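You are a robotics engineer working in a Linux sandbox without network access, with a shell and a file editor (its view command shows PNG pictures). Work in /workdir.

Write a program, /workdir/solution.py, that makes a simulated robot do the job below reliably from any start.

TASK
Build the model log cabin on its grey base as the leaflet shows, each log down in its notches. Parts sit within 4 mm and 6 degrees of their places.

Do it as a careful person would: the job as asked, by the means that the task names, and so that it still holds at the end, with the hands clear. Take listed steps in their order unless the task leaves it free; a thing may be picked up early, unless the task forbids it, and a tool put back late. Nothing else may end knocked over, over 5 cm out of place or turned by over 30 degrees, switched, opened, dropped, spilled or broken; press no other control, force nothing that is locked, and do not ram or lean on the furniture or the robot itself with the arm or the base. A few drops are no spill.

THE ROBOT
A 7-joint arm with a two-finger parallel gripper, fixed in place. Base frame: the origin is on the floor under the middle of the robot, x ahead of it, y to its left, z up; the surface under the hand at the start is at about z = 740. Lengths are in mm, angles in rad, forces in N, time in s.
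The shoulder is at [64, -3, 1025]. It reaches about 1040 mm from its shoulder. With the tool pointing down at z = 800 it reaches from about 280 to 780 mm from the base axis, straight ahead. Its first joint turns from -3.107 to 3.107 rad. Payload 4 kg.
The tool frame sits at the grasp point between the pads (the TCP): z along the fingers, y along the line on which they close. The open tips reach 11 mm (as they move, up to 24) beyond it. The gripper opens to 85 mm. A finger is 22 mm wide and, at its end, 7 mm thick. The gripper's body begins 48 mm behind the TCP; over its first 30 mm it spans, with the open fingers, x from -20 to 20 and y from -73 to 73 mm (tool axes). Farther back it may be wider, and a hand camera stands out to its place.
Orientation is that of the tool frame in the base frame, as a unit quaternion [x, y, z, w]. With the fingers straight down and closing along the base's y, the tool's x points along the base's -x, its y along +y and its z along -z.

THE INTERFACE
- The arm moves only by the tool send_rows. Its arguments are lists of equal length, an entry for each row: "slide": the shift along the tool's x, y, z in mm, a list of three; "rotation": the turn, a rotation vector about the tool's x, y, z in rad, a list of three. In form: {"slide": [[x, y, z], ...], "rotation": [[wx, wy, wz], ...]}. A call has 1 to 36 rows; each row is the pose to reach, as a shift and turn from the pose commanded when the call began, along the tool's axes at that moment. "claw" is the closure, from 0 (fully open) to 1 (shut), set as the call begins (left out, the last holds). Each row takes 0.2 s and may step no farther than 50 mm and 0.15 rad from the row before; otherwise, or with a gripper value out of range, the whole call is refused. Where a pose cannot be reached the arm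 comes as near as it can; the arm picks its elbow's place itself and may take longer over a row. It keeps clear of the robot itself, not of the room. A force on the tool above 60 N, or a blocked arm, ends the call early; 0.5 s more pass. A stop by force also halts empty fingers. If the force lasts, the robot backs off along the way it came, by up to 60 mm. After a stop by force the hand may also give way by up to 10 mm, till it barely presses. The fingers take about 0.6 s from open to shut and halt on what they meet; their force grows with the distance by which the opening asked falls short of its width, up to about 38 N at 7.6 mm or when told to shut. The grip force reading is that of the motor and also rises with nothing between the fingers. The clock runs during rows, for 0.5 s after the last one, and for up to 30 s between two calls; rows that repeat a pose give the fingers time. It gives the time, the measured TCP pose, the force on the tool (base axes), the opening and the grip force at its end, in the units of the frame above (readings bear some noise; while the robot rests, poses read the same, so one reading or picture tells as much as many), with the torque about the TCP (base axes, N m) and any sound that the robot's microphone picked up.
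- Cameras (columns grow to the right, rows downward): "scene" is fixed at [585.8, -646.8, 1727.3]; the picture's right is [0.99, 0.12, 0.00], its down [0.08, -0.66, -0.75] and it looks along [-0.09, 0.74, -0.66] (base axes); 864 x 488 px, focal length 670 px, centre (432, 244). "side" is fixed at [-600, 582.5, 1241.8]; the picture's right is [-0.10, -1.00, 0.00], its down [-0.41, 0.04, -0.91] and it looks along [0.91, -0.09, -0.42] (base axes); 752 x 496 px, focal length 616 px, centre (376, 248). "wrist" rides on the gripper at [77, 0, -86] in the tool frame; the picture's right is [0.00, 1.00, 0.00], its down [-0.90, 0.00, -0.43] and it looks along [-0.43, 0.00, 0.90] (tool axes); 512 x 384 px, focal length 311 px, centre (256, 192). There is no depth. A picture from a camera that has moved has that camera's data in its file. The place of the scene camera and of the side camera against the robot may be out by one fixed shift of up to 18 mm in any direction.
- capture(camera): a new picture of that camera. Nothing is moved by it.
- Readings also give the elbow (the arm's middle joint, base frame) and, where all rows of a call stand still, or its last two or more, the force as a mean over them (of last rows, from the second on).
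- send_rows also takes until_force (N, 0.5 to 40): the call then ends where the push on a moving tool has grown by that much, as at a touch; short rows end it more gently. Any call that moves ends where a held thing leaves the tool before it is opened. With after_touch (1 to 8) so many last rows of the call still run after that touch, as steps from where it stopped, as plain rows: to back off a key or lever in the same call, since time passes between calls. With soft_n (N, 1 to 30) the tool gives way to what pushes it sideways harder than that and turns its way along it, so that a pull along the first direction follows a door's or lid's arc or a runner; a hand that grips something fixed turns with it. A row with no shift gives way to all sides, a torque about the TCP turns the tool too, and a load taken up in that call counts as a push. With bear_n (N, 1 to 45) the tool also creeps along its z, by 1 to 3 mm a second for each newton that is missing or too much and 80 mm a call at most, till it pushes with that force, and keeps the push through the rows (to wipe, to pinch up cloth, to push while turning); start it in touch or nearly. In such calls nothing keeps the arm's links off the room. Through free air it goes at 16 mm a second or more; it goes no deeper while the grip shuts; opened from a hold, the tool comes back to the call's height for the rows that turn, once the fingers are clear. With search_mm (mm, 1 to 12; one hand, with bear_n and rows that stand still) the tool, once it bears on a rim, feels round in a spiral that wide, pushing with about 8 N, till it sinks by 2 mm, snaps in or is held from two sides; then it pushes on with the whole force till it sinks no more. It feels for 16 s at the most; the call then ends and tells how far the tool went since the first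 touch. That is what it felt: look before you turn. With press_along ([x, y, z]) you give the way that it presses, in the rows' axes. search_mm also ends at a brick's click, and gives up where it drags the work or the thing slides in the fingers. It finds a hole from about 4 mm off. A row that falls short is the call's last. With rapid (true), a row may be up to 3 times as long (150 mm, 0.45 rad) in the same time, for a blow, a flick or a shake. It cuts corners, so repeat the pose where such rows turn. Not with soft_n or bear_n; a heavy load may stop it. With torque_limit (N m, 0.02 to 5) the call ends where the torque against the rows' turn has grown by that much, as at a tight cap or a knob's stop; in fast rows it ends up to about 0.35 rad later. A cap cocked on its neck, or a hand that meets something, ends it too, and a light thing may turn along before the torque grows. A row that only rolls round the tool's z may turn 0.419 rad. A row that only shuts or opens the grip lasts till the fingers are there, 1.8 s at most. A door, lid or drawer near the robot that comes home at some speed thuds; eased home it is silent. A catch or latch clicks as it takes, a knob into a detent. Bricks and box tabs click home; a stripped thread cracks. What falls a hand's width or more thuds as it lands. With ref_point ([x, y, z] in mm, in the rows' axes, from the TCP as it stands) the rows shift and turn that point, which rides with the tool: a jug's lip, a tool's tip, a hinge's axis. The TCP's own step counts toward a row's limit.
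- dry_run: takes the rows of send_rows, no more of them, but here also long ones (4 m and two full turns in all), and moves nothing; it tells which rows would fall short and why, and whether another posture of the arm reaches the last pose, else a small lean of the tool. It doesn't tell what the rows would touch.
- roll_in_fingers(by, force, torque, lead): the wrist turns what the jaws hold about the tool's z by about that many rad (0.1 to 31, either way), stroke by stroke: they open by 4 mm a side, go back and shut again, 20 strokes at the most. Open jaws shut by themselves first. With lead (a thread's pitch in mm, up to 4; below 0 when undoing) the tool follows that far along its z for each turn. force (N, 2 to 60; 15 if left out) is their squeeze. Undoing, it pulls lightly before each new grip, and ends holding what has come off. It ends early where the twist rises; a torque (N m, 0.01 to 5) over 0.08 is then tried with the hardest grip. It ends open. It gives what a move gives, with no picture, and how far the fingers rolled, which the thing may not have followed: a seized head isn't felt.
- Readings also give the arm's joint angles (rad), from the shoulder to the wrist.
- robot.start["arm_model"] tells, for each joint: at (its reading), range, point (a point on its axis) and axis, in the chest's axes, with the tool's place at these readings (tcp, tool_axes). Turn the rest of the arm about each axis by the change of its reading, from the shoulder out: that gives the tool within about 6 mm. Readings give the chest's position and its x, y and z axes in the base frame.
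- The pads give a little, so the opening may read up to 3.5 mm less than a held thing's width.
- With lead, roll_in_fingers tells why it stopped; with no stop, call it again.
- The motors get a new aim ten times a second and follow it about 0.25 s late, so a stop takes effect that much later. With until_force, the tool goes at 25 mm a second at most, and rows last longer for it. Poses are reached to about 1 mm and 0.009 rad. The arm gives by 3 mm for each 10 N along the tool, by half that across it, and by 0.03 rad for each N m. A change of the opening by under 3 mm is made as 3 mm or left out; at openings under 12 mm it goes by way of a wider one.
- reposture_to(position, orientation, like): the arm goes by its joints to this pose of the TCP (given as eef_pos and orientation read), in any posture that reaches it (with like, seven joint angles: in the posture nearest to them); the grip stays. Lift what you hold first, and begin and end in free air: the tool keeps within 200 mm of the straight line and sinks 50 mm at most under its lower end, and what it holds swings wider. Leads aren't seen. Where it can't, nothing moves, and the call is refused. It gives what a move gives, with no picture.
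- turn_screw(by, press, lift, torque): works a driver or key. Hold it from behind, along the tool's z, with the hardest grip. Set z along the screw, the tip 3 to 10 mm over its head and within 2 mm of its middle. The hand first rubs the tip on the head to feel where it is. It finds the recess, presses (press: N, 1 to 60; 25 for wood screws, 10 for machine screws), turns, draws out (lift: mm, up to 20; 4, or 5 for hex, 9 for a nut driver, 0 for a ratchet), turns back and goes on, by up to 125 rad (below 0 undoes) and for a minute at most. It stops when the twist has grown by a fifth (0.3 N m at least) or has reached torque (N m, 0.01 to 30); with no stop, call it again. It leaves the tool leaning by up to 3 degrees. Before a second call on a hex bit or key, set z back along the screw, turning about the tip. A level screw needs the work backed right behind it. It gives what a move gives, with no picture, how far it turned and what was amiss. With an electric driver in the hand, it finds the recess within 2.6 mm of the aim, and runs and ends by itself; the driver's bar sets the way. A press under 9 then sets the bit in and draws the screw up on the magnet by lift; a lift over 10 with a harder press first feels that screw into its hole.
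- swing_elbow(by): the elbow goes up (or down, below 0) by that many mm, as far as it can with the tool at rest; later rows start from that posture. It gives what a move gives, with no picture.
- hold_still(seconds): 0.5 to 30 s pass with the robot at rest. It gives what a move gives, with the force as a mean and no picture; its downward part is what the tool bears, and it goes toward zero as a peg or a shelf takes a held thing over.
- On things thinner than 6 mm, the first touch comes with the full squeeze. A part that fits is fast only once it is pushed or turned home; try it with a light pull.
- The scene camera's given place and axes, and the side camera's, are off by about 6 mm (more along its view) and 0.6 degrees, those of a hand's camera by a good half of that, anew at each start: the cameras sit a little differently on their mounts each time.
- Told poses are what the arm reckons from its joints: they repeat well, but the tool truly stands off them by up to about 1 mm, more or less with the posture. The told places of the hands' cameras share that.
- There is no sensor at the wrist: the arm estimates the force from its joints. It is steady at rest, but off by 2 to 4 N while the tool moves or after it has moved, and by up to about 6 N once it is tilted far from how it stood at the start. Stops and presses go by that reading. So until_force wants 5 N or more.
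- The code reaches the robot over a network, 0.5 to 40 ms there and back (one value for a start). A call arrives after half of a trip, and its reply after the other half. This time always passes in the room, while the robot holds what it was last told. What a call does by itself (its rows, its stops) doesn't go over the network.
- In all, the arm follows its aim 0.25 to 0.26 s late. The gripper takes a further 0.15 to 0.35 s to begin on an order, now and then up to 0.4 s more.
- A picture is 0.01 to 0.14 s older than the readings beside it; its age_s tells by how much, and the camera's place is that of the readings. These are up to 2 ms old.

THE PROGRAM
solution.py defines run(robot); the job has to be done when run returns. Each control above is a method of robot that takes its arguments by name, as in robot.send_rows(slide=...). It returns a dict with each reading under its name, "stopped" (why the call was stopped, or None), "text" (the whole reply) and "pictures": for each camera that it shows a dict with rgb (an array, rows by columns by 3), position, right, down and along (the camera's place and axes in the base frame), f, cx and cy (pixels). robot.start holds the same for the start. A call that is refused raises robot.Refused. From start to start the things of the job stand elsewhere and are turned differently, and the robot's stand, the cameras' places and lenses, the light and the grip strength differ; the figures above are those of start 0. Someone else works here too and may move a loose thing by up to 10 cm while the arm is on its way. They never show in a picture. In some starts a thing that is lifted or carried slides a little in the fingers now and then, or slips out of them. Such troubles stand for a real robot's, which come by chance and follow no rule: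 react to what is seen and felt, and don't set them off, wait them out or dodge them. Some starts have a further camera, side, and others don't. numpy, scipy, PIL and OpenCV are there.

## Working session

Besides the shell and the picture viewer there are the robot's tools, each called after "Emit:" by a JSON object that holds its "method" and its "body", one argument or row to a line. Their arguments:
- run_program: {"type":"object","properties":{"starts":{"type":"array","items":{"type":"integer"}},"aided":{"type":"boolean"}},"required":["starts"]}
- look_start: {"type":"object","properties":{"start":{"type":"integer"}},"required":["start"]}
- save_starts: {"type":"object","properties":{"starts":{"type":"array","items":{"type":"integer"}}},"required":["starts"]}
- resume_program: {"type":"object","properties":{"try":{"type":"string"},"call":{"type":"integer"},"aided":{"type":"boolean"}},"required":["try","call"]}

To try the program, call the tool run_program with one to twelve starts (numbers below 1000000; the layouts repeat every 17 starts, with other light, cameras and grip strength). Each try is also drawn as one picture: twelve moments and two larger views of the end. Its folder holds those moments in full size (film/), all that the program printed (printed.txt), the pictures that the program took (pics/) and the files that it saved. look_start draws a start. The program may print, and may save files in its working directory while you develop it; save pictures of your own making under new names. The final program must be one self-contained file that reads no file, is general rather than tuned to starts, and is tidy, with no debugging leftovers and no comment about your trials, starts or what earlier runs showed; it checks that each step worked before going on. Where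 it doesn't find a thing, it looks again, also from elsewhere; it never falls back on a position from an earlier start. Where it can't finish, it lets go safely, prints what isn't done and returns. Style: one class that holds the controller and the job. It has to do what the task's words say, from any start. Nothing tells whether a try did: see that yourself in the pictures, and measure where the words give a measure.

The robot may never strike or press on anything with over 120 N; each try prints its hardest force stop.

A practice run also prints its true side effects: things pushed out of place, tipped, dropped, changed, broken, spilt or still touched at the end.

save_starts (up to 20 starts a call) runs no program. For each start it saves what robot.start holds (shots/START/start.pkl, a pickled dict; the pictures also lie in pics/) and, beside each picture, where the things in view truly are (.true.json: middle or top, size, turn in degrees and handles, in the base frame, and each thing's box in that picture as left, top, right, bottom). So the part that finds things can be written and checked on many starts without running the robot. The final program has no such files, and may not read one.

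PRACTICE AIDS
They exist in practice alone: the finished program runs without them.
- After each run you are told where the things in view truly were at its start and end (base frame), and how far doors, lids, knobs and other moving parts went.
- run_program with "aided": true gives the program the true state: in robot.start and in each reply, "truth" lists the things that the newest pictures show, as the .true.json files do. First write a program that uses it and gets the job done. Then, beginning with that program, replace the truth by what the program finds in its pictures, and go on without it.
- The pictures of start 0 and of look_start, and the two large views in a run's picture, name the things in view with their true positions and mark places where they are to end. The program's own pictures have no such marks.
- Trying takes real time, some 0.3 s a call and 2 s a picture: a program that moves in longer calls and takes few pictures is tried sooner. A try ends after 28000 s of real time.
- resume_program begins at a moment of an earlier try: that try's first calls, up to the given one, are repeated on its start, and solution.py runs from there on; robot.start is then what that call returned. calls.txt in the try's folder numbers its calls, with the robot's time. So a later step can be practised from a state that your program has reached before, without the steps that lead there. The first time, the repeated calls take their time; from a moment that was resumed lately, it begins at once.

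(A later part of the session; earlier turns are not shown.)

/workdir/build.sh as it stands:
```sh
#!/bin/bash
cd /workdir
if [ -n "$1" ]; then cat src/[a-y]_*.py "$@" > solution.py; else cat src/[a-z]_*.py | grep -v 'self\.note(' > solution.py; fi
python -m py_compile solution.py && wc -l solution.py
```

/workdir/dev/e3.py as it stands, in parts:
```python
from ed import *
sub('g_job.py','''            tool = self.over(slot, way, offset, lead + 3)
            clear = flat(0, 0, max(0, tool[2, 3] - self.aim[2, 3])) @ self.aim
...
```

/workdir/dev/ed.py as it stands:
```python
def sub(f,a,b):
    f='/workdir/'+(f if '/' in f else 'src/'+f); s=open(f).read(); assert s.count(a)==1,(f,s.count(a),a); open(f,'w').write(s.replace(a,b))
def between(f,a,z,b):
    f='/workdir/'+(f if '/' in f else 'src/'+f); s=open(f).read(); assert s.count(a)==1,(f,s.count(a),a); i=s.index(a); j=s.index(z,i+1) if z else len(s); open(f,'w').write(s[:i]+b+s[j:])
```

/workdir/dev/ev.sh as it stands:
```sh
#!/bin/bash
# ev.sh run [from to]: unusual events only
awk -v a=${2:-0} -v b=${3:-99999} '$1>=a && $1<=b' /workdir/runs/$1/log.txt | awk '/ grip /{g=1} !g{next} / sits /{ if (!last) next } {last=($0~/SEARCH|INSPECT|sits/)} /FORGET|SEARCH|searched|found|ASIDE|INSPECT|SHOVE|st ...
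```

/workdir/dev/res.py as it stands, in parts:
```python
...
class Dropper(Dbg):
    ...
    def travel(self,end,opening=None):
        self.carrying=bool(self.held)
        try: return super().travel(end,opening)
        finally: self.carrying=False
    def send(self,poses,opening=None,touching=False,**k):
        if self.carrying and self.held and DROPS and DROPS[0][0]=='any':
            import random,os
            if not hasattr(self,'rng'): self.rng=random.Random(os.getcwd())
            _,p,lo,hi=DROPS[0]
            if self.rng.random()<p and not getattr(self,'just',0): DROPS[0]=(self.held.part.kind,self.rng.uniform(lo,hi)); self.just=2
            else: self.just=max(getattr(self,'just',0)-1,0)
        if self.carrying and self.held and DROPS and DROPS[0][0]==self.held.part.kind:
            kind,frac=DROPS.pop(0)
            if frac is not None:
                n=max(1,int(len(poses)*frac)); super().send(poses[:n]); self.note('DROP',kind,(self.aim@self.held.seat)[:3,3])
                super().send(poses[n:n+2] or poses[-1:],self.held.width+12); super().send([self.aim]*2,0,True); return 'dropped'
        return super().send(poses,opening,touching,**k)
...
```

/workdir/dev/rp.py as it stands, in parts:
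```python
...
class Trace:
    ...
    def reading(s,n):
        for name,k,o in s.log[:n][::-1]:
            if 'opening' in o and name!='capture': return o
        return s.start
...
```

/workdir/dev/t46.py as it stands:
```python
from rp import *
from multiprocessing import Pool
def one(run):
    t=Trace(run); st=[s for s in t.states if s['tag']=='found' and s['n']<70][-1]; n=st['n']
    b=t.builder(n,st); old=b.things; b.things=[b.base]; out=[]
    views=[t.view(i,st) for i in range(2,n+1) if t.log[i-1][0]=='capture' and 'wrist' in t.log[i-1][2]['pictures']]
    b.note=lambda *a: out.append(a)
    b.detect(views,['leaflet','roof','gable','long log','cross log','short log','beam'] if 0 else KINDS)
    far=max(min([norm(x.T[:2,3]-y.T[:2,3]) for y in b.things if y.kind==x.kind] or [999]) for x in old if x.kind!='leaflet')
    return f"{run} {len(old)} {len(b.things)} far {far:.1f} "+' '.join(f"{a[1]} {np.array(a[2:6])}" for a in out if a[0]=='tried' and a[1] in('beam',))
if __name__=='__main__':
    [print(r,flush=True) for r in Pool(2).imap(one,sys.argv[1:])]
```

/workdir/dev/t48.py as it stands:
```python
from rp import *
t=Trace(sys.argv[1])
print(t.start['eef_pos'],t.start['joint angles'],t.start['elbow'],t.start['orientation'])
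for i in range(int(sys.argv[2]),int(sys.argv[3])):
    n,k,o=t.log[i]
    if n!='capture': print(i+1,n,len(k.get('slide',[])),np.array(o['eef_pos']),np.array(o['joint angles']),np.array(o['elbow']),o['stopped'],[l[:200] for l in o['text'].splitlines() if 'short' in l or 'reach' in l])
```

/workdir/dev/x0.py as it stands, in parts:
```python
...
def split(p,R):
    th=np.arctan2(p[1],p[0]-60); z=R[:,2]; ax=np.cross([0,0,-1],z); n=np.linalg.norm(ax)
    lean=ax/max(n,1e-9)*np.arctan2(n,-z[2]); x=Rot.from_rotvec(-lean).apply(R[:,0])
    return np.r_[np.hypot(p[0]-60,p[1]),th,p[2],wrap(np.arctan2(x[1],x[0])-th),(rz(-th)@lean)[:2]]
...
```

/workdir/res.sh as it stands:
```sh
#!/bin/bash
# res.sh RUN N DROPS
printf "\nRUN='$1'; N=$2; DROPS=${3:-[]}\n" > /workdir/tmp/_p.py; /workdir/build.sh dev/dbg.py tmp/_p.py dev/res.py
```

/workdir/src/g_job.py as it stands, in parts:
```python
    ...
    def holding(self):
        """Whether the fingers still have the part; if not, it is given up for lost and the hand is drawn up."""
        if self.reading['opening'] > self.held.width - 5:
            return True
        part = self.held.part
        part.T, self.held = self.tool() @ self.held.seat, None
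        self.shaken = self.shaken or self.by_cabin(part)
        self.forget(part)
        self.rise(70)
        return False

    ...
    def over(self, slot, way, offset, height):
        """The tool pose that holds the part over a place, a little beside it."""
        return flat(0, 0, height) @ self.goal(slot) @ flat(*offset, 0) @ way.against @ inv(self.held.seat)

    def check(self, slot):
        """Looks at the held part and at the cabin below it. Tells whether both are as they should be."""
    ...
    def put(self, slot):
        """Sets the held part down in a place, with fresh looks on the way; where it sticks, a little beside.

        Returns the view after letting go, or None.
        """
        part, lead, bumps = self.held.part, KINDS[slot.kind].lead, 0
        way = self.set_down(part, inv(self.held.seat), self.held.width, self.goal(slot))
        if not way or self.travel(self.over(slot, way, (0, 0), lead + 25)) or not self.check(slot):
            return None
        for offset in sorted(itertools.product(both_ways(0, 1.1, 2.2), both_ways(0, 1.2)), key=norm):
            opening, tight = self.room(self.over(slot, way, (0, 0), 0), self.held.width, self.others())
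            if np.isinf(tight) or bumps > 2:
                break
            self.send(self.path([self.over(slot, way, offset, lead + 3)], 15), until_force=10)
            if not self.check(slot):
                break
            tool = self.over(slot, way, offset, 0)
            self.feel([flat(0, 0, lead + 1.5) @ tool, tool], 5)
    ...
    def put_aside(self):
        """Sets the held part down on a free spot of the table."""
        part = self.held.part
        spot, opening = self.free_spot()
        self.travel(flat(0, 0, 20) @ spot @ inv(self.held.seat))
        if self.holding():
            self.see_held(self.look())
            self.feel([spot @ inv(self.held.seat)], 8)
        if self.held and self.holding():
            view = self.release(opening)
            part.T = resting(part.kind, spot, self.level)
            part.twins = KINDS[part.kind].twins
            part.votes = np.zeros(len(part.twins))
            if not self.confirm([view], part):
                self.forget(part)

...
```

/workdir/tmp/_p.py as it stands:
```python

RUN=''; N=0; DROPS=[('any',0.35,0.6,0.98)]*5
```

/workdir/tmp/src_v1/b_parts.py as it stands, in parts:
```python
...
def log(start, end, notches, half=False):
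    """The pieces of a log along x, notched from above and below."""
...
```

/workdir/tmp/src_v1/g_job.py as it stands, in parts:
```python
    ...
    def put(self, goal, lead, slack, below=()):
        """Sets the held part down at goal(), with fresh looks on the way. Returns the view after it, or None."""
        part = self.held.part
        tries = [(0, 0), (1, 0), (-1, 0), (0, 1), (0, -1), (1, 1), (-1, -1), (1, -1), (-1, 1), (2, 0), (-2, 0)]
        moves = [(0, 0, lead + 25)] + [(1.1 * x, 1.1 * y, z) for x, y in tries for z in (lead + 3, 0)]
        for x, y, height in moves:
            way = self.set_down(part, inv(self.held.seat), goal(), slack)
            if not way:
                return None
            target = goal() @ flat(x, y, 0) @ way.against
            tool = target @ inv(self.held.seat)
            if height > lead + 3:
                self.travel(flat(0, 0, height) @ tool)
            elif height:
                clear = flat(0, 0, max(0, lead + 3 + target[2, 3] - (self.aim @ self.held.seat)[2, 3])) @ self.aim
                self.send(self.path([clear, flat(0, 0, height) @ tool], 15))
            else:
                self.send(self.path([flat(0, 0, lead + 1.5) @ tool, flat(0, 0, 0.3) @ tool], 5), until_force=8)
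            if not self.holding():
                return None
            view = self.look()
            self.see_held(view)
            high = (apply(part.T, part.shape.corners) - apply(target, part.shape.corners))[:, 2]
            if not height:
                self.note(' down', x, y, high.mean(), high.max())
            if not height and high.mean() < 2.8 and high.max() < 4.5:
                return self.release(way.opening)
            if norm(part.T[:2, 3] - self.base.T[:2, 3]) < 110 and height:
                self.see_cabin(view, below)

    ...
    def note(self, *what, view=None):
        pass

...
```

View /workdir/tmp/o.png

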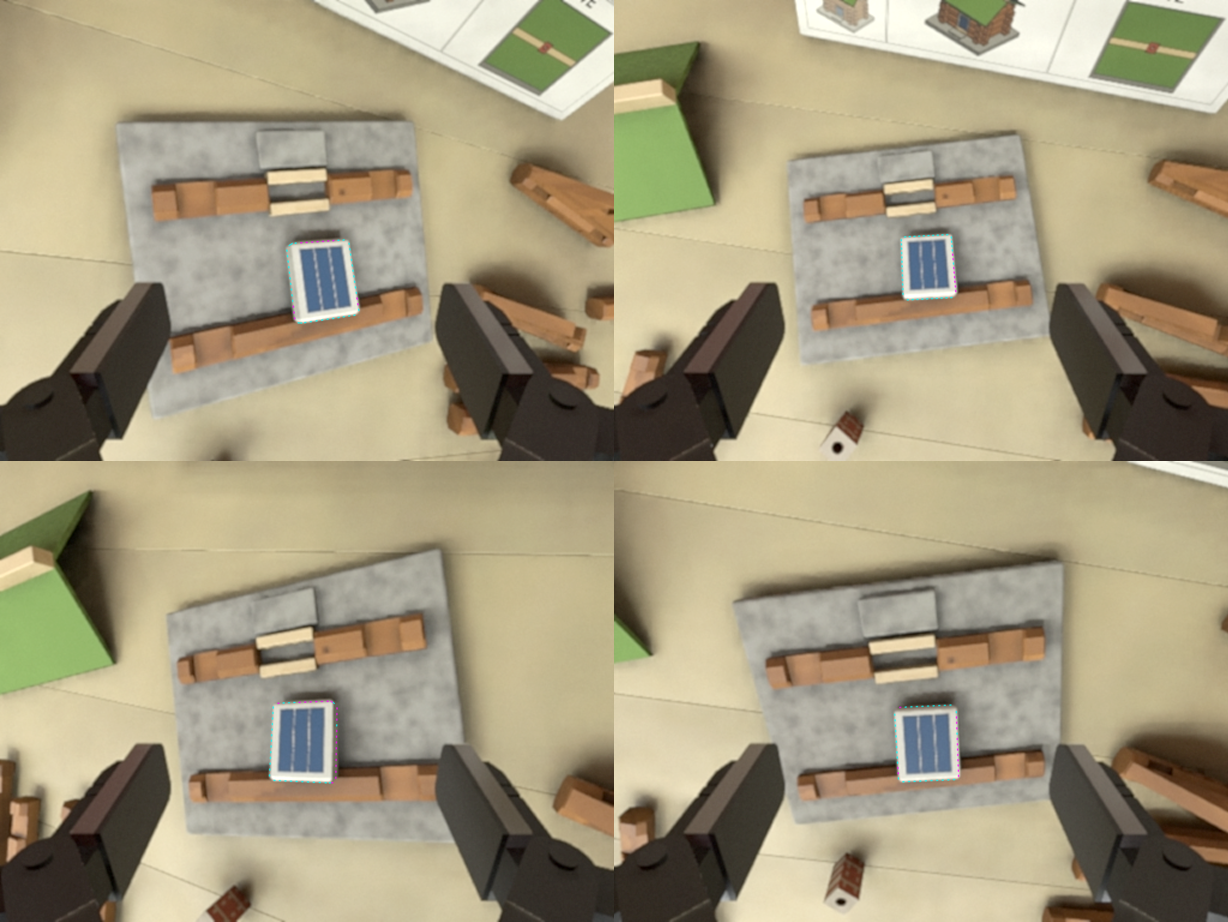

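```bash
cd /workdir/dev; timeout 560 python t46.py 017_start18 017_start19 017_start20 017_start21 017_start22 017_start27 019_start23 019_start24 019_start28 019_start30; cd ..; ./res.sh '' 0 "[('any',0.3,0.55,0.98)]*4"
```

```text
017_start18 22 22 far 0.1 beam [0.3  0.09 0.04 0.06]
1824 solution.pymultiprocessing.pool.RemoteTraceback: 
"""
Traceback (most recent call last):
  File "/workdir/dev/t46.py", line 4, in one
    t=Trace(run); st=[s for s in t.states if s['tag']=='found' and s['n']<70][-1]; n=st['n']
                     ~~~~~~~~~~~~~~~~~~~~~~~~~~~~~~~~~~~~~~~~~~~~~~~~~~~~~~~~^^^^
IndexError: list index out of range
"""

The above exception was the direct cause of the following exception:

Traceback (most recent call last):
  File "/workdir/dev/t46.py", line 12, in <module>
    [print(r,flush=True) for r in Pool(2).imap(one,sys.argv[1:])]
                                  ~~~~~~~~~~~~^^^^^^^^^^^^^^^^^^
IndexError: list index out of range
```

```bash
cd /workdir/dev; sed -i "s/if s\['tag'\]=='found' and s\['n'\]<70\]\[-1\]/if s['tag']=='grip'][0]/" t46.py; timeout 560 python t46.py 017_start20 017_start21 017_start22 017_start27 019_start23 019_start24 019_start28 019_start30 2>&1 | tail
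```

```text
017_start20 22 22 far 0.2 beam [0.3  0.13 0.08 0.07]
017_start21 22 22 far 0.4 beam [0.27 0.07 0.07 0.05]
017_start22 22 22 far 0.2 beam [0.26 0.06 0.05 0.06]
017_start27 22 22 far 0.5 beam [0.27 0.05 0.05 0.05]
019_start23 22 22 far 0.1 beam [0.22 0.08 0.07 0.06]
019_start24 22 22 far 0.1 beam [0.24 0.07 0.06 0.04]
019_start28 22 22 far 0.1 beam [0.23 0.04 0.02 0.01]
019_start30 22 22 far 0.2 beam [0.26 0.03 0.05 0.02]
```

Emit:
{"method": "run_program", "body": {
  "starts": [1,5,10,13],
  "aided": true
}}

```text
start 1: the program ran to its end; ended at 1017 s after 567 calls; force stops 0; side effects: none; picture: runs/023_start1/film.png
truly, at the start (base frame, mm): cabin base middle [492.0, 355.0, 752.0], turned -39.0 degrees; cabin door middle [368.0, 245.0, 767.0], turned -73.0 degrees; cross log middle [216.0, 674.0, 751.0], turned 146.0 degrees; cross log middle [230.0, 354.0, 751.0], turned 67.0 degrees; long log middle [544.0, -34.0, 751.0], turned -52.0 degrees; short log middle [811.0, -115.0, 751.0], turned -153.0 degrees; short log middle [660.0, -115.0, 751.0], turned -159.0 degrees; cross log middle [176.0, 417.0, 751.0], turned 51.0 degrees; cross log middle [31.0, 640.0, 751.0], turned 176.0 degrees; long log middle [546.0, 51.0, 751.0], turned -45.0 degrees; short log middle [767.0, -38.0, 751.0], turned 53.0 degrees; short log middle [881.0, 6.0, 751.0], turned -13.0 degrees; cross log middle [127.0, 534.0, 751.0], turned 49.0 degrees; cross log middle [62.0, 543.0, 751.0], turned 45.0 degrees; long log middle [595.0, 87.0, 751.0], turned -43.0 degrees; long log middle [611.0, 134.0, 751.0], turned -43.0 degrees
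truly, at the end (base frame, mm): cabin base middle [492.0, 355.0, 752.0], turned -39.0 degrees; cabin door middle [466.0, 322.0, 781.0], turned -39.0 degrees; cross log middle [550.0, 315.0, 787.0], turned 52.0 degrees; cross log middle [441.0, 404.0, 765.0], turned 51.0 degrees; long log middle [525.0, 396.0, 820.0], turned -39.0 degrees; short log middle [419.0, 359.0, 798.0], turned 142.0 degrees; short log middle [419.0, 360.0, 776.0], turned 142.0 degrees; cross log middle [550.0, 316.0, 765.0], turned 51.0 degrees; cross log middle [550.0, 315.0, 809.0], turned 52.0 degrees; long log middle [466.0, 321.0, 820.0], turned -39.0 degrees; short log middle [512.0, 284.0, 798.0], turned -38.0 degrees; short log middle [512.0, 284.0, 776.0], turned -39.0 degrees; cross log middle [441.0, 403.0, 787.0], turned 52.0 degrees; cross log middle [440.0, 403.0, 809.0], turned 52.0 degrees; long log middle [525.0, 396.0, 798.0], turned -39.0 degrees; long log middle [525.0, 397.0, 776.0], turned -39.0 degrees
The cabin is built.

start 5: the program ran to its end; ended at 1214 s after 660 calls; force stops 0; side effects: none; picture: runs/023_start5/film.png
truly, at the start (base frame, mm): cabin base middle [437.0, 513.0, 752.0], turned 150.0 degrees; cabin door middle [357.0, 307.0, 767.0], turned -22.0 degrees; cross log middle [170.0, 488.0, 751.0], turned 48.0 degrees; cross log middle [138.0, 527.0, 751.0], turned 40.0 degrees; long log middle [445.0, 140.0, 751.0], turned -45.0 degrees; short log middle [853.0, 225.0, 751.0], turned 136.0 degrees; short log middle [659.0, -7.0, 751.0], turned 82.0 degrees; cross log middle [82.0, 563.0, 751.0], turned 47.0 degrees; cross log middle [70.0, 617.0, 751.0], turned 46.0 degrees; long log middle [475.0, 192.0, 751.0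], turned -45.0 degrees; short log middle [698.0, 231.0, 751.0], turned -38.0 degrees; short log middle [562.0, 28.0, 751.0], turned -72.0 degrees; cross log middle [8.0, 645.0, 751.0], turned 33.0 degrees; cross log middle [-54.0, 760.0, 751.0], turned -25.0 degrees; long log middle [529.0, 231.0, 751.0], turned -48.0 degrees; long log middle [552.0, 269.0, 751.0], turned -45.0 degrees
truly, at the end (base frame, mm): cabin base middle [437.0, 513.0, 752.0], turned 150.0 degrees; cabin door middle [458.0, 549.0, 781.0], turned -30.0 degrees; cross log middle [495.0, 473.0, 765.0], turned 60.0 degrees; cross log middle [374.0, 543.0, 765.0], turned 60.0 degrees; long log middle [410.0, 467.0, 776.0], turned -30.0 degrees; short log middle [407.0, 579.0, 798.0], turned 150.0 degrees; short log middle [407.0, 579.0, 776.0], turned 150.0 degrees; cross log middle [495.0, 473.0, 787.0], turned 60.0 degrees; cross log middle [374.0, 543.0, 787.0], turned 60.0 degrees; long log middle [410.0, 466.0, 820.0], turned -30.0 degrees; short log middle [510.0, 520.0, 798.0], turned -30.0 degrees; short log middle [510.0, 519.0, 776.0], turned -30.0 degrees; cross log middle [495.0, 473.0, 809.0], turned 59.0 degrees; cross log middle [374.0, 543.0, 809.0], turned -121.0 degrees; long log middle [459.0, 549.0, 820.0], turned 150.0 degrees; long log middle [410.0, 466.0, 798.0], turned -30.0 degrees
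The cabin is built.

start 10: the program ran to its end; ended at 124 s after 60 calls; force stops 0; side effects: none; picture: runs/023_start10/film.png
truly, at the start (base frame, mm): cabin base middle [388.0, 442.0, 752.0], turned 46.0 degrees; cabin door middle [349.0, 248.0, 767.0], turned -48.0 degrees; cross log middle [172.0, 434.0, 751.0], turned 46.0 degrees; cross log middle [113.0, 464.0, 751.0], turned 42.0 degrees; long log middle [398.0, 109.0, 751.0], turned 127.0 degrees; short log middle [721.0, 32.0, 751.0], turned -130.0 degrees; short log middle [556.0, -23.0, 751.0], turned -55.0 degrees; cross log middle [203.0, 555.0, 751.0], turned -44.0 degrees; cross log middle [78.0, 490.0, 751.0], turned 44.0 degrees; long log middle [472.0, 135.0, 751.0], turned -47.0 degrees; short log middle [625.0, 71.0, 751.0], turned -122.0 degrees; short log middle [797.0, 230.0, 751.0], turned -70.0 degrees; cross log middle [42.0, 569.0, 751.0], turned 59.0 degrees; cross log middle [-41.0, 671.0, 751.0], turned 64.0 degrees; long log middle [480.0, 207.0, 751.0], turned -41.0 degrees; long log middle [547.0, 218.0, 751.0], turned -40.0 degrees
truly, at the end (base frame, mm): cabin base middle [388.0, 442.0, 752.0], turned 46.0 degrees; cabin door middle [382.0, 307.0, 781.0], turned -12.0 degrees; cross log middle [172.0, 434.0, 751.0], turned 46.0 degrees; cross log middle [113.0, 464.0, 751.0], turned 42.0 degrees; long log middle [398.0, 109.0, 751.0], turned 127.0 degrees; short log middle [721.0, 32.0, 751.0], turned -130.0 degrees; short log middle [556.0, -23.0, 751.0], turned -55.0 degrees; cross log middle [203.0, 555.0, 751.0], turned -44.0 degrees; cross log middle [78.0, 490.0, 751.0], turned 44.0 degrees; long log middle [472.0, 135.0, 751.0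], turned -47.0 degrees; short log middle [625.0, 71.0, 751.0], turned -122.0 degrees; short log middle [797.0, 230.0, 751.0], turned -70.0 degrees; cross log middle [42.0, 569.0, 751.0], turned 59.0 degrees; cross log middle [-41.0, 671.0, 751.0], turned 64.0 degrees; long log middle [480.0, 207.0, 751.0], turned -41.0 degrees; long log middle [547.0, 218.0, 751.0], turned -40.0 degrees
Not finished: row 1 steps farther than a row can; nothing moved. Not in place: door (step 1), cross log (step 2), cross log (step 2), short log (step 3), short log (step 3), long log (step 3), cross log (step 4), cross log (step 4), short log (step 5), short log (step 5), long log (step 5), cross log (step 6), cross log (step 6), long log (step 7), long log (step 7), gable (step 8), gable (step 8), beam (step 9), roof (step 10), chimney (step 11).

start 13: the program ran to its end; ended at 2630 s after 1464 calls; force stops 0; side effects: none; picture: runs/023_start13/film.png
truly, at the start (base frame, mm): cabin base middle [477.0, 425.0, 752.0], turned -50.0 degrees; cabin door middle [381.0, 233.0, 767.0], turned -56.0 degrees; cross log middle [253.0, 423.0, 751.0], turned 45.0 degrees; cross log middle [204.0, 451.0, 751.0], turned 53.0 degrees; long log middle [494.0, 117.0, 751.0], turned -46.0 degrees; short log middle [637.0, 9.0, 751.0], turned 97.0 degrees; short log middle [894.0, 92.0, 751.0], turned 139.0 degrees; cross log middle [196.0, 514.0, 751.0], turned 44.0 degrees; cross log middle [141.0, 534.0, 751.0], turned 44.0 degrees; long log middle [536.0, 132.0, 751.0], turned -45.0 degrees; short log middle [663.0, -110.0, 751.0], turned -55.0 degrees; short log middle [790.0, -63.0, 751.0], turned -2.0 degrees; cross log middle [77.0, 624.0, 751.0], turned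 -165.0 degrees; cross log middle [-5.0, 692.0, 751.0], turned 41.0 degrees; long log middle [580.0, 196.0, 751.0], turned -40.0 degrees; long log middle [679.0, 215.0, 751.0], turned 119.0 degrees
truly, at the end (base frame, mm): cabin base middle [477.0, 425.0, 752.0], turned -50.0 degrees; cabin door middle [441.0, 389.0, 785.0], turned -46.0 degrees; cross log middle [436.0, 484.0, 765.0], turned 40.0 degrees; cross log middle [527.0, 376.0, 765.0], turned 41.0 degrees; long log middle [60.0, 681.0, 752.0], turned -120.0 degrees; short log middle [420.0, 444.0, 779.0], turned -173.0 degrees; short log middle [85.0, 526.0, 751.0], turned -60.0 degrees; cross log middle [439.0, 425.0, 782.0], turned 15.0 degrees; cross log middle [590.0, 150.0, 751.0], turned 30.0 degrees; long log middle [409.0, 333.0, 751.0], turned 134.0 degrees; short log middle [609.0, 41.0, 751.0], turned 60.0 degrees; short log middle [438.0, 363.0, 775.0], turned -57.0 degrees; cross log middle [429.0, 337.0, 766.0], turned 134.0 degrees; cross log middle [601.0, 308.0, 751.0], turned 55.0 degrees; long log middle [519.0, 461.0, 776.0], turned 130.0 degrees; long log middle [189.0, 503.0, 752.0], turned -62.0 degrees
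Not finished: no door is to be found. Not in place: door (step 1), short log (step 3), short log (step 3), cross log (step 4), cross log (step 4), short log (step 5), short log (step 5), long log (step 5), cross log (step 6), cross log (step 6), long log (step 7), long log (step 7), gable (step 8), gable (step 8), beam (step 9), roof (step 10), chimney (step 11).
```

```bash
cd /workdir/dev; tail -22 ../runs/023_start10/log.txt | cut -c1-160; ./ev.sh 023_start13 | head -90; for s in 1 5; do echo; ./ev.sh 023_start$s | grep -E 'DROP|found|SHOVE|stop'; done
```

```text
                ~~~~~~~~~~~~~~^^^^^^^^^^^^^
  File "solution.py", line 1032, in travel
    return self.send(self.path([rows[0], *rows, rows[-1], end, end], 30, False))
           ~~~~~~~~~^^^^^^^^^^^^^^^^^^^^^^^^^^^^^^^^^^^^^^^^^^^^^^^^^^^^^^^^^^^^
  File "solution.py", line 1805, in send
    super().send(poses[n:n+2] or poses[-1:],self.held.width+12); super().send([self.aim]*2,0,True); return 'dropped'
    ~~~~~~~~~~~~^^^^^^^^^^^^^^^^^^^^^^^^^^^^^^^^^^^^^^^^^^^^^^^
  File "solution.py", line 1747, in send
    r=super().send(poses, opening, touching, **k); e=twist(inv(poses[-1])@self.tool())*[1,1,1,57.3,57.3,57.3]
  File "solution.py", line 863, in send
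    self.reading = self.robot.send_rows(slide=steps[:, :3].tolist(), rotation=steps[:, 3:].tolist(), **options)
                   ~~~~~~~~~~~~~~~~~~~~^^^^^^^^^^^^^^^^^^^^^^^^^^^^^^^^^^^^^^^^^^^^^^^^^^^^^^^^^^^^^^^^^^^^^^^^
  File "solution.py", line 1728, in call
    o=getattr(s.r,name)(**k); s.n+=1; s.log.append((name,k,o)); return o
    return self._answer()
           ~~~~~~~~~~~~^^
Refused: row 1 steps farther than a row can; nothing moved

59 153s end [-1.65 -3.18  5.29  1.15  2.92  0.17] 739.46 123.6 ['door']
122 DROP short log [498.68 336.35 835.23]
124 FORGET short log [483.4 351.87 834.43]
133 SEARCH 4 ['short log']
133 searched []
133 INSPECT
244 FORGET long log [517.1 459.65 797.44]
252 SEARCH 4 ['long log']
252 searched []
315 DROP long log [529.23 402.87 860.27]
317 FORGET long log [524.45 430.85 850.28]
326 SEARCH 4 ['long log']
326 found long log 0.4 [539.34 430.65 821.93] [-0.16 0.98 -0.08]
326 searched []
326 INSPECT
334 grip long log False 1.47 0.0 34
342 ASIDE
348 INSPECT
382 DROP gable [435.62 480.56 861.26]
384 ASIDE
390 FORGET gable [272.85 507.1 750.29]
398 SEARCH 4 ['gable']
398 searched ['gable']
453 SEARCH 27 ['gable']
453 FORGET chimney [622.14 352.74 759.52]
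453 found chimney 0.23 [349.17 550.86 750.96] [-0.99 -0.11 -0.03]
453 searched ['gable']
523 SEARCH 33 ['gable']
523 searched ['gable']
538 ASIDE
544 INSPECT
569 FORGET long log [517.39 458.88 819.29]
569 FORGET long log [444.81 396.14 819.29]
569 FORGET cross log [526.09 374.11 808.29]
569 FORGET cross log [435.43 481.88 808.29]
569 FORGET long log [517.68 458.49 797.29]
569 FORGET short log [482.62 351.04 797.29]
569 FORGET short log [406.29 443.4 797.29]
569 FORGET cross log [526.31 374.74 786.29]
569 FORGET cross log [436.78 482.45 786.29]
569 FORGET short log [483.46 351.88 775.29]
569 FORGET short log [405.67 442.79 775.29]
569 FORGET door [444.58 397.69 780.29]
577 SEARCH 4 ['gable', 'long log', 'cross log', 'short log', 'door']
577 FORGET chimney [348.75 550.89 750.96]
577 found long log 0.36 [393.88 311.45 762.56] [0.12 0.99 0.1 ]
577 found long log 0.25 [587.96 288.65 751.35] [-0. 1. 0.04]
577 found cross log 0.33 [532.77 369.46 789.08] [0.11 0.44 0.89]
577 found short log 0.53 [583.68 256.36 763.02] [0.38 -0.18 0.91]
577 found chimney 0.39 [645.16 330. 760.21] [0.01 -0. 1. ]
577 searched ['gable', 'long log', 'cross log', 'short log', 'door']
586 SEARCH 4 ['gable', 'long log', 'cross log', 'short log', 'door']
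586 searched ['gable', 'long log', 'cross log', 'short log', 'door']
594 SEARCH 4 ['gable', 'long log', 'cross log', 'short log', 'door']
594 found short log 0.33 [501.38 331.86 779.88] [-0.46 0.09 0.88]
594 searched ['gable', 'long log', 'cross log', 'short log', 'door']
602 SEARCH 4 ['gable', 'long log', 'cross log', 'short log', 'door']
602 found long log 0.27 [307.47 526.48 796.96] [-0.17 -0.04 0.99]
602 searched ['gable', 'cross log', 'short log', 'door']
610 SEARCH 4 ['gable', 'cross log', 'short log', 'door']
610 searched ['gable', 'cross log', 'short log', 'door']
665 SEARCH 27 ['gable', 'cross log', 'short log', 'door']
665 searched ['gable', 'cross log', 'short log', 'door']
737 SEARCH 33 ['gable', 'cross log', 'short log', 'door']
737 FORGET long log [305.51 528.17 796.82]
737 found long log 0.25 [330.55 539.92 784.46] [-0.21 0.53 0.82]
737 searched ['gable', 'cross log', 'short log', 'door']
737 INSPECT
801 SEARCH 27 ['gable', 'cross log', 'short log', 'door']
801 FORGET long log [330.55 539.92 784.46]
801 searched ['gable', 'long log', 'cross log', 'short log', 'door']
871 SEARCH 33 ['gable', 'long log', 'cross log', 'short log', 'door']
871 searched ['gable', 'long log', 'cross log', 'short log', 'door']
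871 grip cross log False 0.15 0.0 32
880 ASIDE
942 SEARCH 27 ['gable', 'long log', 'cross log', 'short log', 'door']
942 found long log 0.41 [511.94 395.29 788.71] [-0. 0.36 0.93]
942 found cross log 0.26 [325.4 537.56 780.89] [-0.17 0.01 0.99]
942 searched ['gable', 'cross log', 'short log']
942 INSPECT
951 grip short log False 0.61 0.0 32
959 ASIDE
965 INSPECT
973 grip long log False 0.85 0.06 32
982 ASIDE
983 DROP long log [221.83 516.14 835.52]
985 FORGET long log [179.01 518.84 835.5 ]
994 SEARCH 4 ['gable', 'long log', 'cross log', 'short log']
994 found long log 0.46 [189.08 502.57 752.29] [0.01 -0.69 0.73]
994 searched ['gable', 'cross log', 'short log']
994 INSPECT

53 DROP door [425.91 290.65 809.22]
64 found door 0.49 [424.16 318.68 769.1 ] [0.09 0.99 -0.11]
158 DROP short log [454.13 344.94 835.82]
170 found short log 0.45 [415.82 319.9 770. ] [-0.24 -0.97 0.08]
227 DROP short log [530.07 278.92 835.31]
406 DROP long log [464.89 321.33 850.14]
417 found long log 0.33 [463.71 322.59 824.96] [-0. 0.01 1. ]

100 DROP short log [511.3 520.45 835.72]
111 found short log 0.47 [518.4 519.53 782.24] [-0.01 -0.96 0.27]
168 DROP short log [512.3 480.97 835.53]
179 found short log 0.44 [495.2 495.75 782.88] [-0.6 0.01 0.8 ]
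288 found long log 0.38 [471.09 252.02 755.92] [-0.01 -0.46 0.89]
400 DROP cross log [374.18 341.74 818.99]
411 found cross log 0.52 [384.58 352.66 757.52] [0.1 0.01 0.99]
467 DROP cross log [356.58 558.54 836.6 ]
478 found cross log 0.36 [375.95 540.13 813.84] [0.01 1. -0. ]
```

```bash
cd /workdir/dev; grep -n -B8 -m1 Traceback ../runs/023_start10/log.txt | cut -c1-200; python t48.py 023_start10 45 58; awk '$1>=378 && $1<=570' ../runs/023_start13/log.txt | grep -v -E 'tried|elbow' | cut -c1-170 | head -60; python rp.py 023_start13 1.1 383 386 389 392 396 398
```

```text
41-45 132s found door 0.28 [348.67 248.21 766.68] [0. 0. 1.]
42-45 137s tried chimney 0.38 0.38 0.37 0.37 0.36 0.23 0.15 0.14
43-45 137s found chimney 0.38 [479.54 337.77 759.67] [-0. -0.  1.]
44-45 137s grip door True 0.16 0.0 22
45-51 147s    send None err [-0.31 -0.4  -0.39 -0.01  0.    0.07] F [-0.1, -0.4, -0.5] open 12.1
46-53 148s  held 0.65 [ 0.37  0.13  0.79  0.37 -0.69 -0.  ]
47-54 149s    send stopped in row 11: the held thing left the to err [-5.85  8.15  0.47 -0.35 -0.12  5.  ] F [-1.9, -0.7, -1.6] open 0.0
48-54 149s DROP door [394.14 342.23 809.55]
49:54 150s Traceback (most recent call last):
[69.8, 369.7, 1072.7] [1.534, 0.147, -0.007, 1.614, 0.002, 1.382, 1.599] [68.0, 61.0, 1441.0] [0.001, 1.0, 0.0, 0.0]
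46 send_rows 35 [348.6 247.8 862.4] [ 0.93  0.43  0.3   2.   -0.19  0.73 -1.34] [ 170.1  138.8 1405.9] None []
48 send_rows 5 [350.  247.6 830.1] [ 0.91  0.5   0.28  2.04 -0.22  0.64 -1.3 ] [ 188.9  156.  1393.9] None []
50 send_rows 5 [349.3 248.4 792.4] [ 0.88  0.58  0.24  2.07 -0.27  0.52 -1.28] [ 212.1  174.9 1375.9] None []
51 send_rows 2 [349.3 248.4 792.5] [ 0.88  0.58  0.24  2.07 -0.27  0.52 -1.28] [ 212.1  174.9 1375.9] None []
52 send_rows 3 [349.5 248.2 827.8] [ 0.91  0.5   0.28  2.04 -0.23  0.62 -1.31] [ 190.   157.9 1393. ] None []
54 send_rows 11 [394.4 341.8 834.8] [ 0.8   0.64  0.01  1.7  -0.01  0.8  -0.65] [ 239.1  177.  1361.9] stopped in row 11: the held thing left the tool; the commanded pose is now the measured one []
55 send_rows 6 [394.3 342.1 791.6] [ 0.8   0.72  0.01  1.73 -0.01  0.69 -0.64] [ 256.2  195.  1341.9] None []
56 send_rows 2 [394.3 342.1 791.7] [ 0.8   0.72  0.01  1.73 -0.01  0.69 -0.64] [ 256.2  195.  1341.9] None []
57 send_rows 7 [394.5 341.9 862.2] [ 0.8   0.59  0.01  1.67 -0.01  0.87 -0.65] [ 228.1  166.1 1373. ] None []
379 527s    send None err [ 0.1  -0.8   0.63 -0.06  0.01  0.24] F [1.3, 0.1, -0.5] open 12.0
381 528s  held 0.62 [-0.06 -0.15 -0.01 -0.35 -0.   -0.11]
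382 534s DROP gable [435.62 480.56 861.26]
384 536s    send None err [ 0.22 -0.09 -0.06  0.24  0.02 -0.14] F [1.8, 2.5, -1.0] open 12.0
384 536s ASIDE
386 544s  held 0.15 [ 0.03  0.    0.01  0.08 -0.    0.03]
387 545s    send None err [ 1.89 -1.35 -4.64  0.23  1.31  0.12] F [0.1, -0.3, 7.7] open 12.0
388 545s    send None err [ 2.41 -1.14 -4.38  0.09  1.39  0.1 ] F [1.8, 2.0, -0.8] open 21.6
390 547s  confirm gable False [272.85 507.1  750.29] [0. 0. 0. 0. 0. 0.] 0.02
390 547s FORGET gable [272.85 507.1  750.29]
398 553s SEARCH 4 ['gable']
398 553s  confirm beam True [300.87 320.2  745.61] [-0.3   1.73  0.13  0.02 -0.   -1.2 ] 0.18
398 556s  cabin [-0.27  0.22  0.26  0.02 -0.03  0.05] 0.19 3046
398 557s sits gable 0.11 [-0.06 -0.02  0.07  0.09 -0.11  0.06] 0.23
398 565s searched ['gable']
453 598s SEARCH 27 ['gable']
453 601s  confirm chimney False [622.14 352.74 759.52] [ 0.  0.  0. -0. -0. -0.] 0.01
453 601s FORGET chimney [622.14 352.74 759.52]
453 608s  cabin [-0.05 -0.05  0.52  0.05  0.03 -0.1 ] 0.19 11048
453 609s sits gable 0.13 [-0.15 -0.22  0.23  0.12 -0.09  0.25] 0.37
453 681s found chimney 0.23 [349.17 550.86 750.96] [-0.99 -0.11 -0.03]
453 681s searched ['gable']
523 727s SEARCH 33 ['gable']
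523 736s  cabin [-0.13  0.15  0.1   0.    0.01 -0.08] 0.19 12384
523 738s sits gable 0.1 [ 0.11 -0.07 -0.03 -0.13 -0.03 -0.01] 0.1
523 776s searched ['gable']
523 776s grip gable True 1.5 0.06 22
531 789s    send None err [ 0.33  0.04 -0.46 -0.11 -0.01  0.15] F [3.4, 0.4, -0.5] open 12.0
533 790s  held 0.41 [ 0.03 -0.2  -0.   -0.07  0.    0.07]
535 797s  held 0.42 [-0.01 -0.03 -0.   -0.02 -0.   -0.  ]
535 798s  cabin [ 0.14  0.16 -0.07  0.05  0.    0.07] 0.27 761
537 800s  held 0.4 [-0.03 -0.01 -0.    0.03 -0.01 -0.03]
537 800s  cabin [-0.08  0.02  0.09  0.04 -0.01  0.03] 0.28 657
538 801s ASIDE
540 806s  held 0.42 [ 0.02  0.05 -0.03  0.02 -0.01 -0.04]
544 809s INSPECT
553 819s  cabin [-0.22  0.3  -0.05  0.02  0.02 -0.07] 0.18 4591
561 866s  cabin [ 0.16  0.1  -0.22  0.01 -0.02  0.06] 0.19 4632
569 915s  cabin [ 0.15  0.04 -0.29  0.02 -0.02  0.02] 0.19 4641
569 946s  cabin [ 0.08  0.03 -0.26  0.02  0.02  0.02] 0.19 4639
569 946s sits gable 0.09 [-0.05 -0.07  0.07  0.11  0.05 -0.01] 0.16
569 946s sits long log 0.19 [  0.53   9.03  -4.   -23.31  -0.86   0.16] 10.2
569 946s FORGET long log [517.39 458.88 819.29]
569 947s sits long log 0.12 [-0.1  -0.36  0.05  0.49 -0.05 -0.2 ] 0.23
569 947s FORGET long log [444.81 396.14 819.29]
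569 947s sits cross log 0.13 [-0.05 -0.11 -0.11 -0.35  0.03 -0.  ] 0.22
569 947s FORGET cross log [526.09 374.11 808.29]
569 947s sits cross log 0.23 [-2.33 -7.18 -4.19  9.72  0.27  0.52] 6.43
569 947s FORGET cross log [435.43 481.88 808.29]
569 947s sits long log 0.21 [  0.73  -1.92 -12.78  -4.92  -2.09  -0.01] 17.25
569 947s FORGET long log [517.68 458.49 797.29]
569 947s sits short log 0.15 [ 0.07  0.21  0.06  0.43 -0.21 -0.26] 0.28
569 947s FORGET short log [482.62 351.04 797.29]
569 948s sits short log 0.17 [-0.24 -0.06  0.09 -0.43  0.12  0.04] 0.25
569 948s FORGET short log [406.29 443.4  797.29]
569 948s sits cross log 0.17 [ 0.04 -0.02 -0.09  0.08 -0.06  0.18] 0.18
569 948s FORGET cross log [526.31 374.74 786.29]
569 948s sits cross log 0.27 [-1.56 -2.63 -7.81 17.35  1.15  0.41] 12.76
569 948s FORGET cross log [436.78 482.45 786.29]
569 948s sits long log 0.41 [-0.   -0.56  0.51 -0.63  0.07  0.06] 0.76Traceback (most recent call last):
  File "/workdir/dev/rp.py", line 33, in <module>
    t=Trace(sys.argv[1]); ims=[t.draw(int(n),float(sys.argv[2])) for n in sys.argv[3:]]
                               ~~~~~~^^^^^^^^^^^^^^^^^^^^^^^^^^^
  File "/workdir/dev/rp.py", line 30, in draw
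    st=st or s.state(n); v=s.view(n,st); L=s.things(st)
                           ~~~~~~^^^^^^
  File "/workdir/dev/rp.py", line 14, in view
    st=st or s.state(n); name,k,o=s.log[n-1]; assert name=='capture',name
                                                     ^^^^^^^^^^^^^^^
AssertionError: send_rows
```

```bash
cd /workdir/dev; python - <<'E'
from rp import *
t=Trace('023_start13')
for i in range(376,399):
    nm,k,o=t.log[i-1]
    print(i,nm,k.get('claw'),o.get('eef_pos') if nm!='capture' else '',o.get('opening') if nm!='capture' else '',o.get('stopped'))
E
python rp.py 023_start13 1.1 381 386 392 396
```

```text
376 send_rows None [813.6, 136.5, 828.1] 21.6 None
377 capture None   None
378 send_rows None [820.5, 145.2, 791.5] 21.6 None
379 send_rows 1.0 [820.5, 145.2, 791.4] 12.0 None
380 send_rows None [820.8, 144.7, 826.7] 12.0 None
381 capture None   None
382 send_rows None [433.5, 478.2, 902.5] 12.0 None
383 send_rows 0.715 [433.6, 479.5, 902.4] 24.3 None
384 send_rows 1.0 [433.5, 479.5, 902.3] 12.0 None
385 send_rows None [269.9, 506.8, 812.7] 12.0 None
386 capture None   None
387 send_rows None [270.2, 507.6, 796.0] 12.0 None
388 send_rows 0.74 [270.8, 507.7, 795.9] 21.6 None
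389 send_rows None [252.9, 495.3, 857.9] 21.9 None
390 capture None   None
391 send_rows 0.0023809523809524002 [284.3, 533.0, 919.4] 84.9 None
392 capture None   None
393 send_rows 0.0023809523809524002 [318.3, 453.9, 906.5] 84.9 None
394 capture None   None
395 send_rows 0.0023809523809524002 [247.4, 445.4, 981.2] 84.9 None
396 capture None   None
397 send_rows 0.0023809523809524002 [202.8, 502.8, 906.9] 84.9 None
398 capture None   None
```

View /workdir/tmp/o.png

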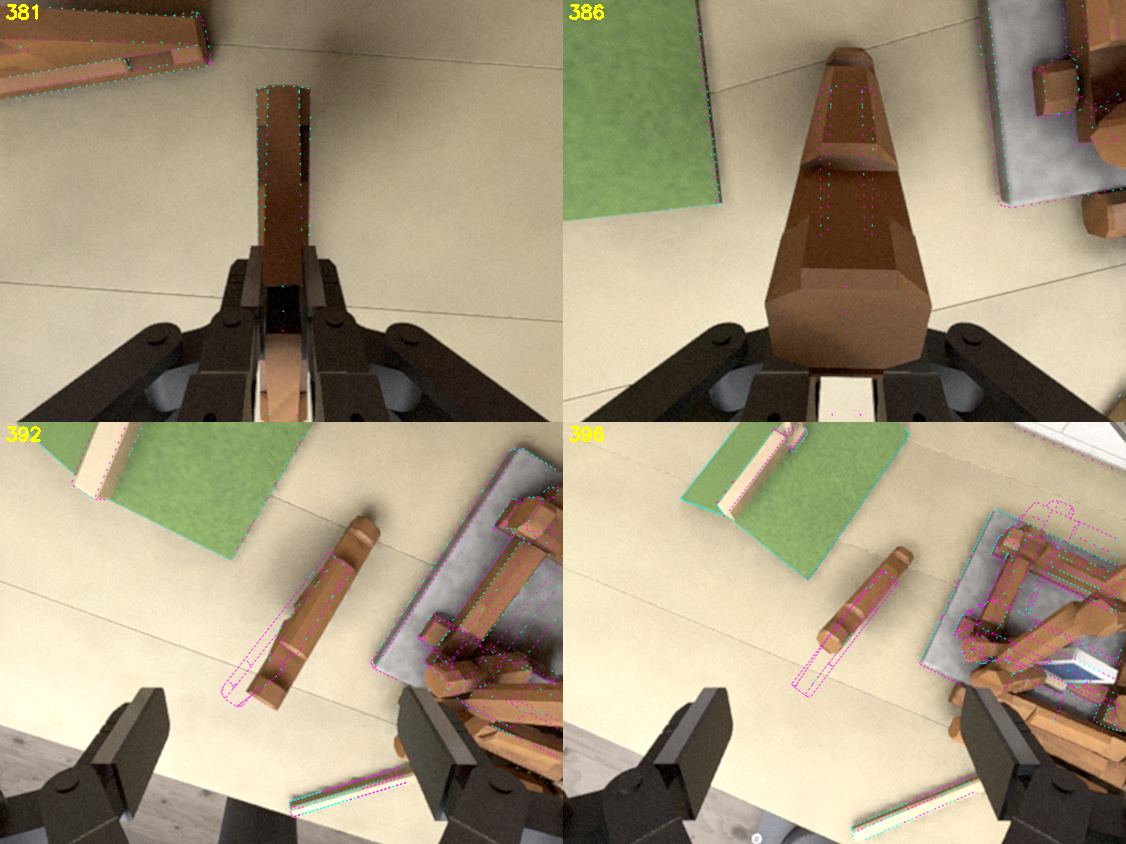

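```bash
cd /workdir/dev; python - <<'E'
from ed import *
sub('g_job.py','''        if self.reading['opening'] > self.held.width - 5:
            return True
''','''        if not self.held or self.reading['opening'] > self.held.width - 5:
            return bool(self.held)
''')
sub('g_job.py','''        if not way or self.travel(self.over(slot, way, (0, 0), lead + 25)) or not self.check(slot):
            return None
''','''        if not way:
            return None
        if self.travel(self.over(slot, way, (0, 0), lead + 25)) or not self.check(slot):
            self.shaken = self.holding() or self.shaken
            return None
''')
sub('g_job.py','''        if self.held and self.holding():
            view =''','''        if self.holding():
            view =''')
sub('g_job.py','''            if self.held and self.holding():
''','''            if self.holding():
''')
sub('dev/res.py',"""super().send(poses[:n]); self.note('DROP',kind,(self.aim@self.held.seat)[:3,3])
                super().send(poses[n:n+2] or poses[-1:],self.held.width+12); super().send([self.aim]*2,0,True); return 'dropped'""",
"""r=super().send(poses[:n])
                if r: return r
                self.note('DROP',kind,(self.aim@self.held.seat)[:3,3])
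                super().send(poses[n:n+2] or poses[-1:],self.held.width+12); super().send([self.aim]*2,0,True)
                return 'dropped' if self.reading['opening']<5 else super().send(poses[n+2:] or poses[-1:])""")
E
cd ..; ./res.sh 019_start30 325 "[('gable',0.97),('gable',None),('gable',0.85)]"
```

```text
1830 solution.py
```

Emit:
{"method": "resume_program", "body": {
  "try": "019_start30",
  "call": 325,
  "aided": true
}}

```text
start 30: the program ran to its end; ended at 934 s after 206 calls; force stops 0; side effects: none; picture: runs/024_start30/film.png
truly, at the start (base frame, mm): cabin base middle [477.0, 425.0, 752.0], turned -50.0 degrees; cabin door middle [381.0, 233.0, 767.0], turned -56.0 degrees; cross log middle [253.0, 423.0, 751.0], turned 45.0 degrees; cross log middle [204.0, 451.0, 751.0], turned 53.0 degrees; long log middle [494.0, 117.0, 751.0], turned -46.0 degrees; short log middle [637.0, 9.0, 751.0], turned 97.0 degrees; short log middle [894.0, 92.0, 751.0], turned 139.0 degrees; cross log middle [196.0, 514.0, 751.0], turned 44.0 degrees; cross log middle [141.0, 534.0, 751.0], turned 44.0 degrees; long log middle [536.0, 132.0, 751.0], turned -45.0 degrees; short log middle [663.0, -110.0, 751.0], turned -55.0 degrees; short log middle [790.0, -63.0, 751.0], turned -2.0 degrees; cross log middle [77.0, 624.0, 751.0], turned -165.0 degrees; cross log middle [-5.0, 692.0, 751.0], turned 41.0 degrees; long log middle [580.0, 196.0, 751.0], turned -40.0 degrees; long log middle [679.0, 215.0, 751.0], turned 119.0 degrees
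truly, at the end (base frame, mm): cabin base middle [477.0, 425.0, 752.0], turned -50.0 degrees; cabin door middle [445.0, 399.0, 781.0], turned -50.0 degrees; cross log middle [437.0, 483.0, 765.0], turned 40.0 degrees; cross log middle [527.0, 376.0, 765.0], turned 40.0 degrees; long log middle [519.0, 461.0, 820.0], turned 130.0 degrees; short log middle [407.0, 444.0, 776.0], turned 130.0 degrees; short log middle [484.0, 353.0, 798.0], turned -49.0 degrees; cross log middle [437.0, 483.0, 787.0], turned 40.0 degrees; cross log middle [527.0, 376.0, 787.0], turned 40.0 degrees; long log middle [446.0, 399.0, 820.0], turned 130.0 degrees; short log middle [483.0, 354.0, 776.0], turned -50.0 degrees; short log middle [408.0, 445.0, 798.0], turned 130.0 degrees; cross log middle [437.0, 483.0, 809.0], turned -140.0 degrees; cross log middle [528.0, 376.0, 809.0], turned 40.0 degrees; long log middle [519.0, 461.0, 776.0], turned 130.0 degrees; long log middle [519.0, 461.0, 798.0], turned -50.0 degrees
The cabin is built.
```

```bash
cd /workdir/dev; ./ev.sh 024_start30; cat > endpic.py <<'E'
import sys,glob,cv2,numpy as np
ims=[]
for r in sys.argv[1:]:
    f=sorted(glob.glob(f'/workdir/runs/{r}/film/*'))
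    print(r,[x.split('/')[-1] for x in f][-4:])
E
python endpic.py 024_start30; python -c "
import cv2; print(cv2.imread('/workdir/runs/024_start30/film.png').shape)"
```

```text
335 DROP gable [435.57 483.13 861.14]
340 stop 2: the force on the tool chang err [6.78 -2.25 -21.04 0.25 -2.1 -0.19] F [-0.7, -1.4, -1.1]
342 stop 3: the force on the tool chang err [9.61 -1.68 -28.86 -0.03 -2.09 -0.11] F [0.6, -1.7, -0.7
345 stop 2: the force on the tool chang err [5.44 -1.56 -20.3 0.64 -0.68 -0.09] F [-1.2, -1.7, -0.5]
347 stop 3: the force on the tool chang err [13.17 -1.14 -11.74 -0.75 -3.39 0.31] F [-0.8, -2.9, -0.
348 down 1.1 0.0 16.65 13.42 23.52
350 stop 3: the force on the tool chang err [7.87 -0.2 -3.34 0.03 -0.7 0.36] F [-1.1, -1.3, -0.4] op
352 stop 5: the force on the tool chang err [8.65 -1.03 -9.27 0.14 -0.03 0.09] F [-0.7, -1.1, 0.3] o
353 down -1.1 0.0 12.53 9.47 15.35
355 ASIDE
358 stop 3: the force on the tool chang err [10.32 -0.62 -9.58 0.03 -0.29 0.07] F [-0.4, -0.4, -0.9]
361 INSPECT
380 DROP gable [392.67 427.1 860.83]
382 FORGET gable [421.65 464.45 860.51]
391 SEARCH 4 ['gable']
391 found gable 0.53 [301.01 503.6 751.34] [0.01 1. -0.07]
391 searched []
391 INSPECT
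399 grip gable PERCH 4.66 0.0 71
417 grip gable False 0.01 0.0 22
428 ASIDE
434 INSPECT
531 end [-1.93 -1.29 1.5 -3. -0.8 0.26] 739.13 934.0 []
024_start30 ['08_480s.png', '09_628s.png', '10_779s.png', '11_934s.png']
(1000, 1280, 3)
```

```bash
cd /workdir; ./res.sh 019_start30 359 "[('beam',0.9),('roof',0.45),('chimney',0.9)]"
```

```text
1830 solution.py
```

Emit:
{"method": "resume_program", "body": {
  "try": "019_start30",
  "call": 359,
  "aided": true
}}

```text
start 30: the program ran to its end; ended at 2516 s after 1155 calls; force stops 0; side effects: lc gable1 on the floor; picture: runs/025_start30/film.png
truly, at the start (base frame, mm): cabin base middle [477.0, 425.0, 752.0], turned -50.0 degrees; cabin door middle [381.0, 233.0, 767.0], turned -56.0 degrees; cross log middle [253.0, 423.0, 751.0], turned 45.0 degrees; cross log middle [204.0, 451.0, 751.0], turned 53.0 degrees; long log middle [494.0, 117.0, 751.0], turned -46.0 degrees; short log middle [637.0, 9.0, 751.0], turned 97.0 degrees; short log middle [894.0, 92.0, 751.0], turned 139.0 degrees; cross log middle [196.0, 514.0, 751.0], turned 44.0 degrees; cross log middle [141.0, 534.0, 751.0], turned 44.0 degrees; long log middle [536.0, 132.0, 751.0], turned -45.0 degrees; short log middle [663.0, -110.0, 751.0], turned -55.0 degrees; short log middle [790.0, -63.0, 751.0], turned -2.0 degrees; cross log middle [77.0, 624.0, 751.0], turned -165.0 degrees; cross log middle [-5.0, 692.0, 751.0], turned 41.0 degrees; long log middle [580.0, 196.0, 751.0], turned -40.0 degrees; long log middle [679.0, 215.0, 751.0], turned 119.0 degrees
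truly, at the end (base frame, mm): cabin base middle [477.0, 425.0, 752.0], turned -50.0 degrees; cabin door middle [445.0, 398.0, 781.0], turned -50.0 degrees; cross log middle [437.0, 483.0, 765.0], turned 40.0 degrees; cross log middle [527.0, 376.0, 765.0], turned 40.0 degrees; long log middle [519.0, 459.0, 820.0], turned 130.0 degrees; short log middle [406.0, 444.0, 776.0], turned 130.0 degrees; short log middle [484.0, 352.0, 798.0], turned -49.0 degrees; cross log middle [437.0, 482.0, 787.0], turned 40.0 degrees; cross log middle [527.0, 375.0, 787.0], turned 40.0 degrees; long log middle [446.0, 397.0, 820.0], turned 130.0 degrees; short log middle [484.0, 353.0, 776.0], turned -50.0 degrees; short log middle [407.0, 443.0, 798.0], turned 130.0 degrees; cross log middle [437.0, 482.0, 809.0], turned -140.0 degrees; cross log middle [528.0, 375.0, 809.0], turned 41.0 degrees; long log middle [519.0, 460.0, 776.0], turned 130.0 degrees; long log middle [519.0, 460.0, 798.0], turned -50.0 degrees
Not finished: no gable is to be found. Not in place: gable (step 8), beam (step 9), roof (step 10), chimney (step 11).
```

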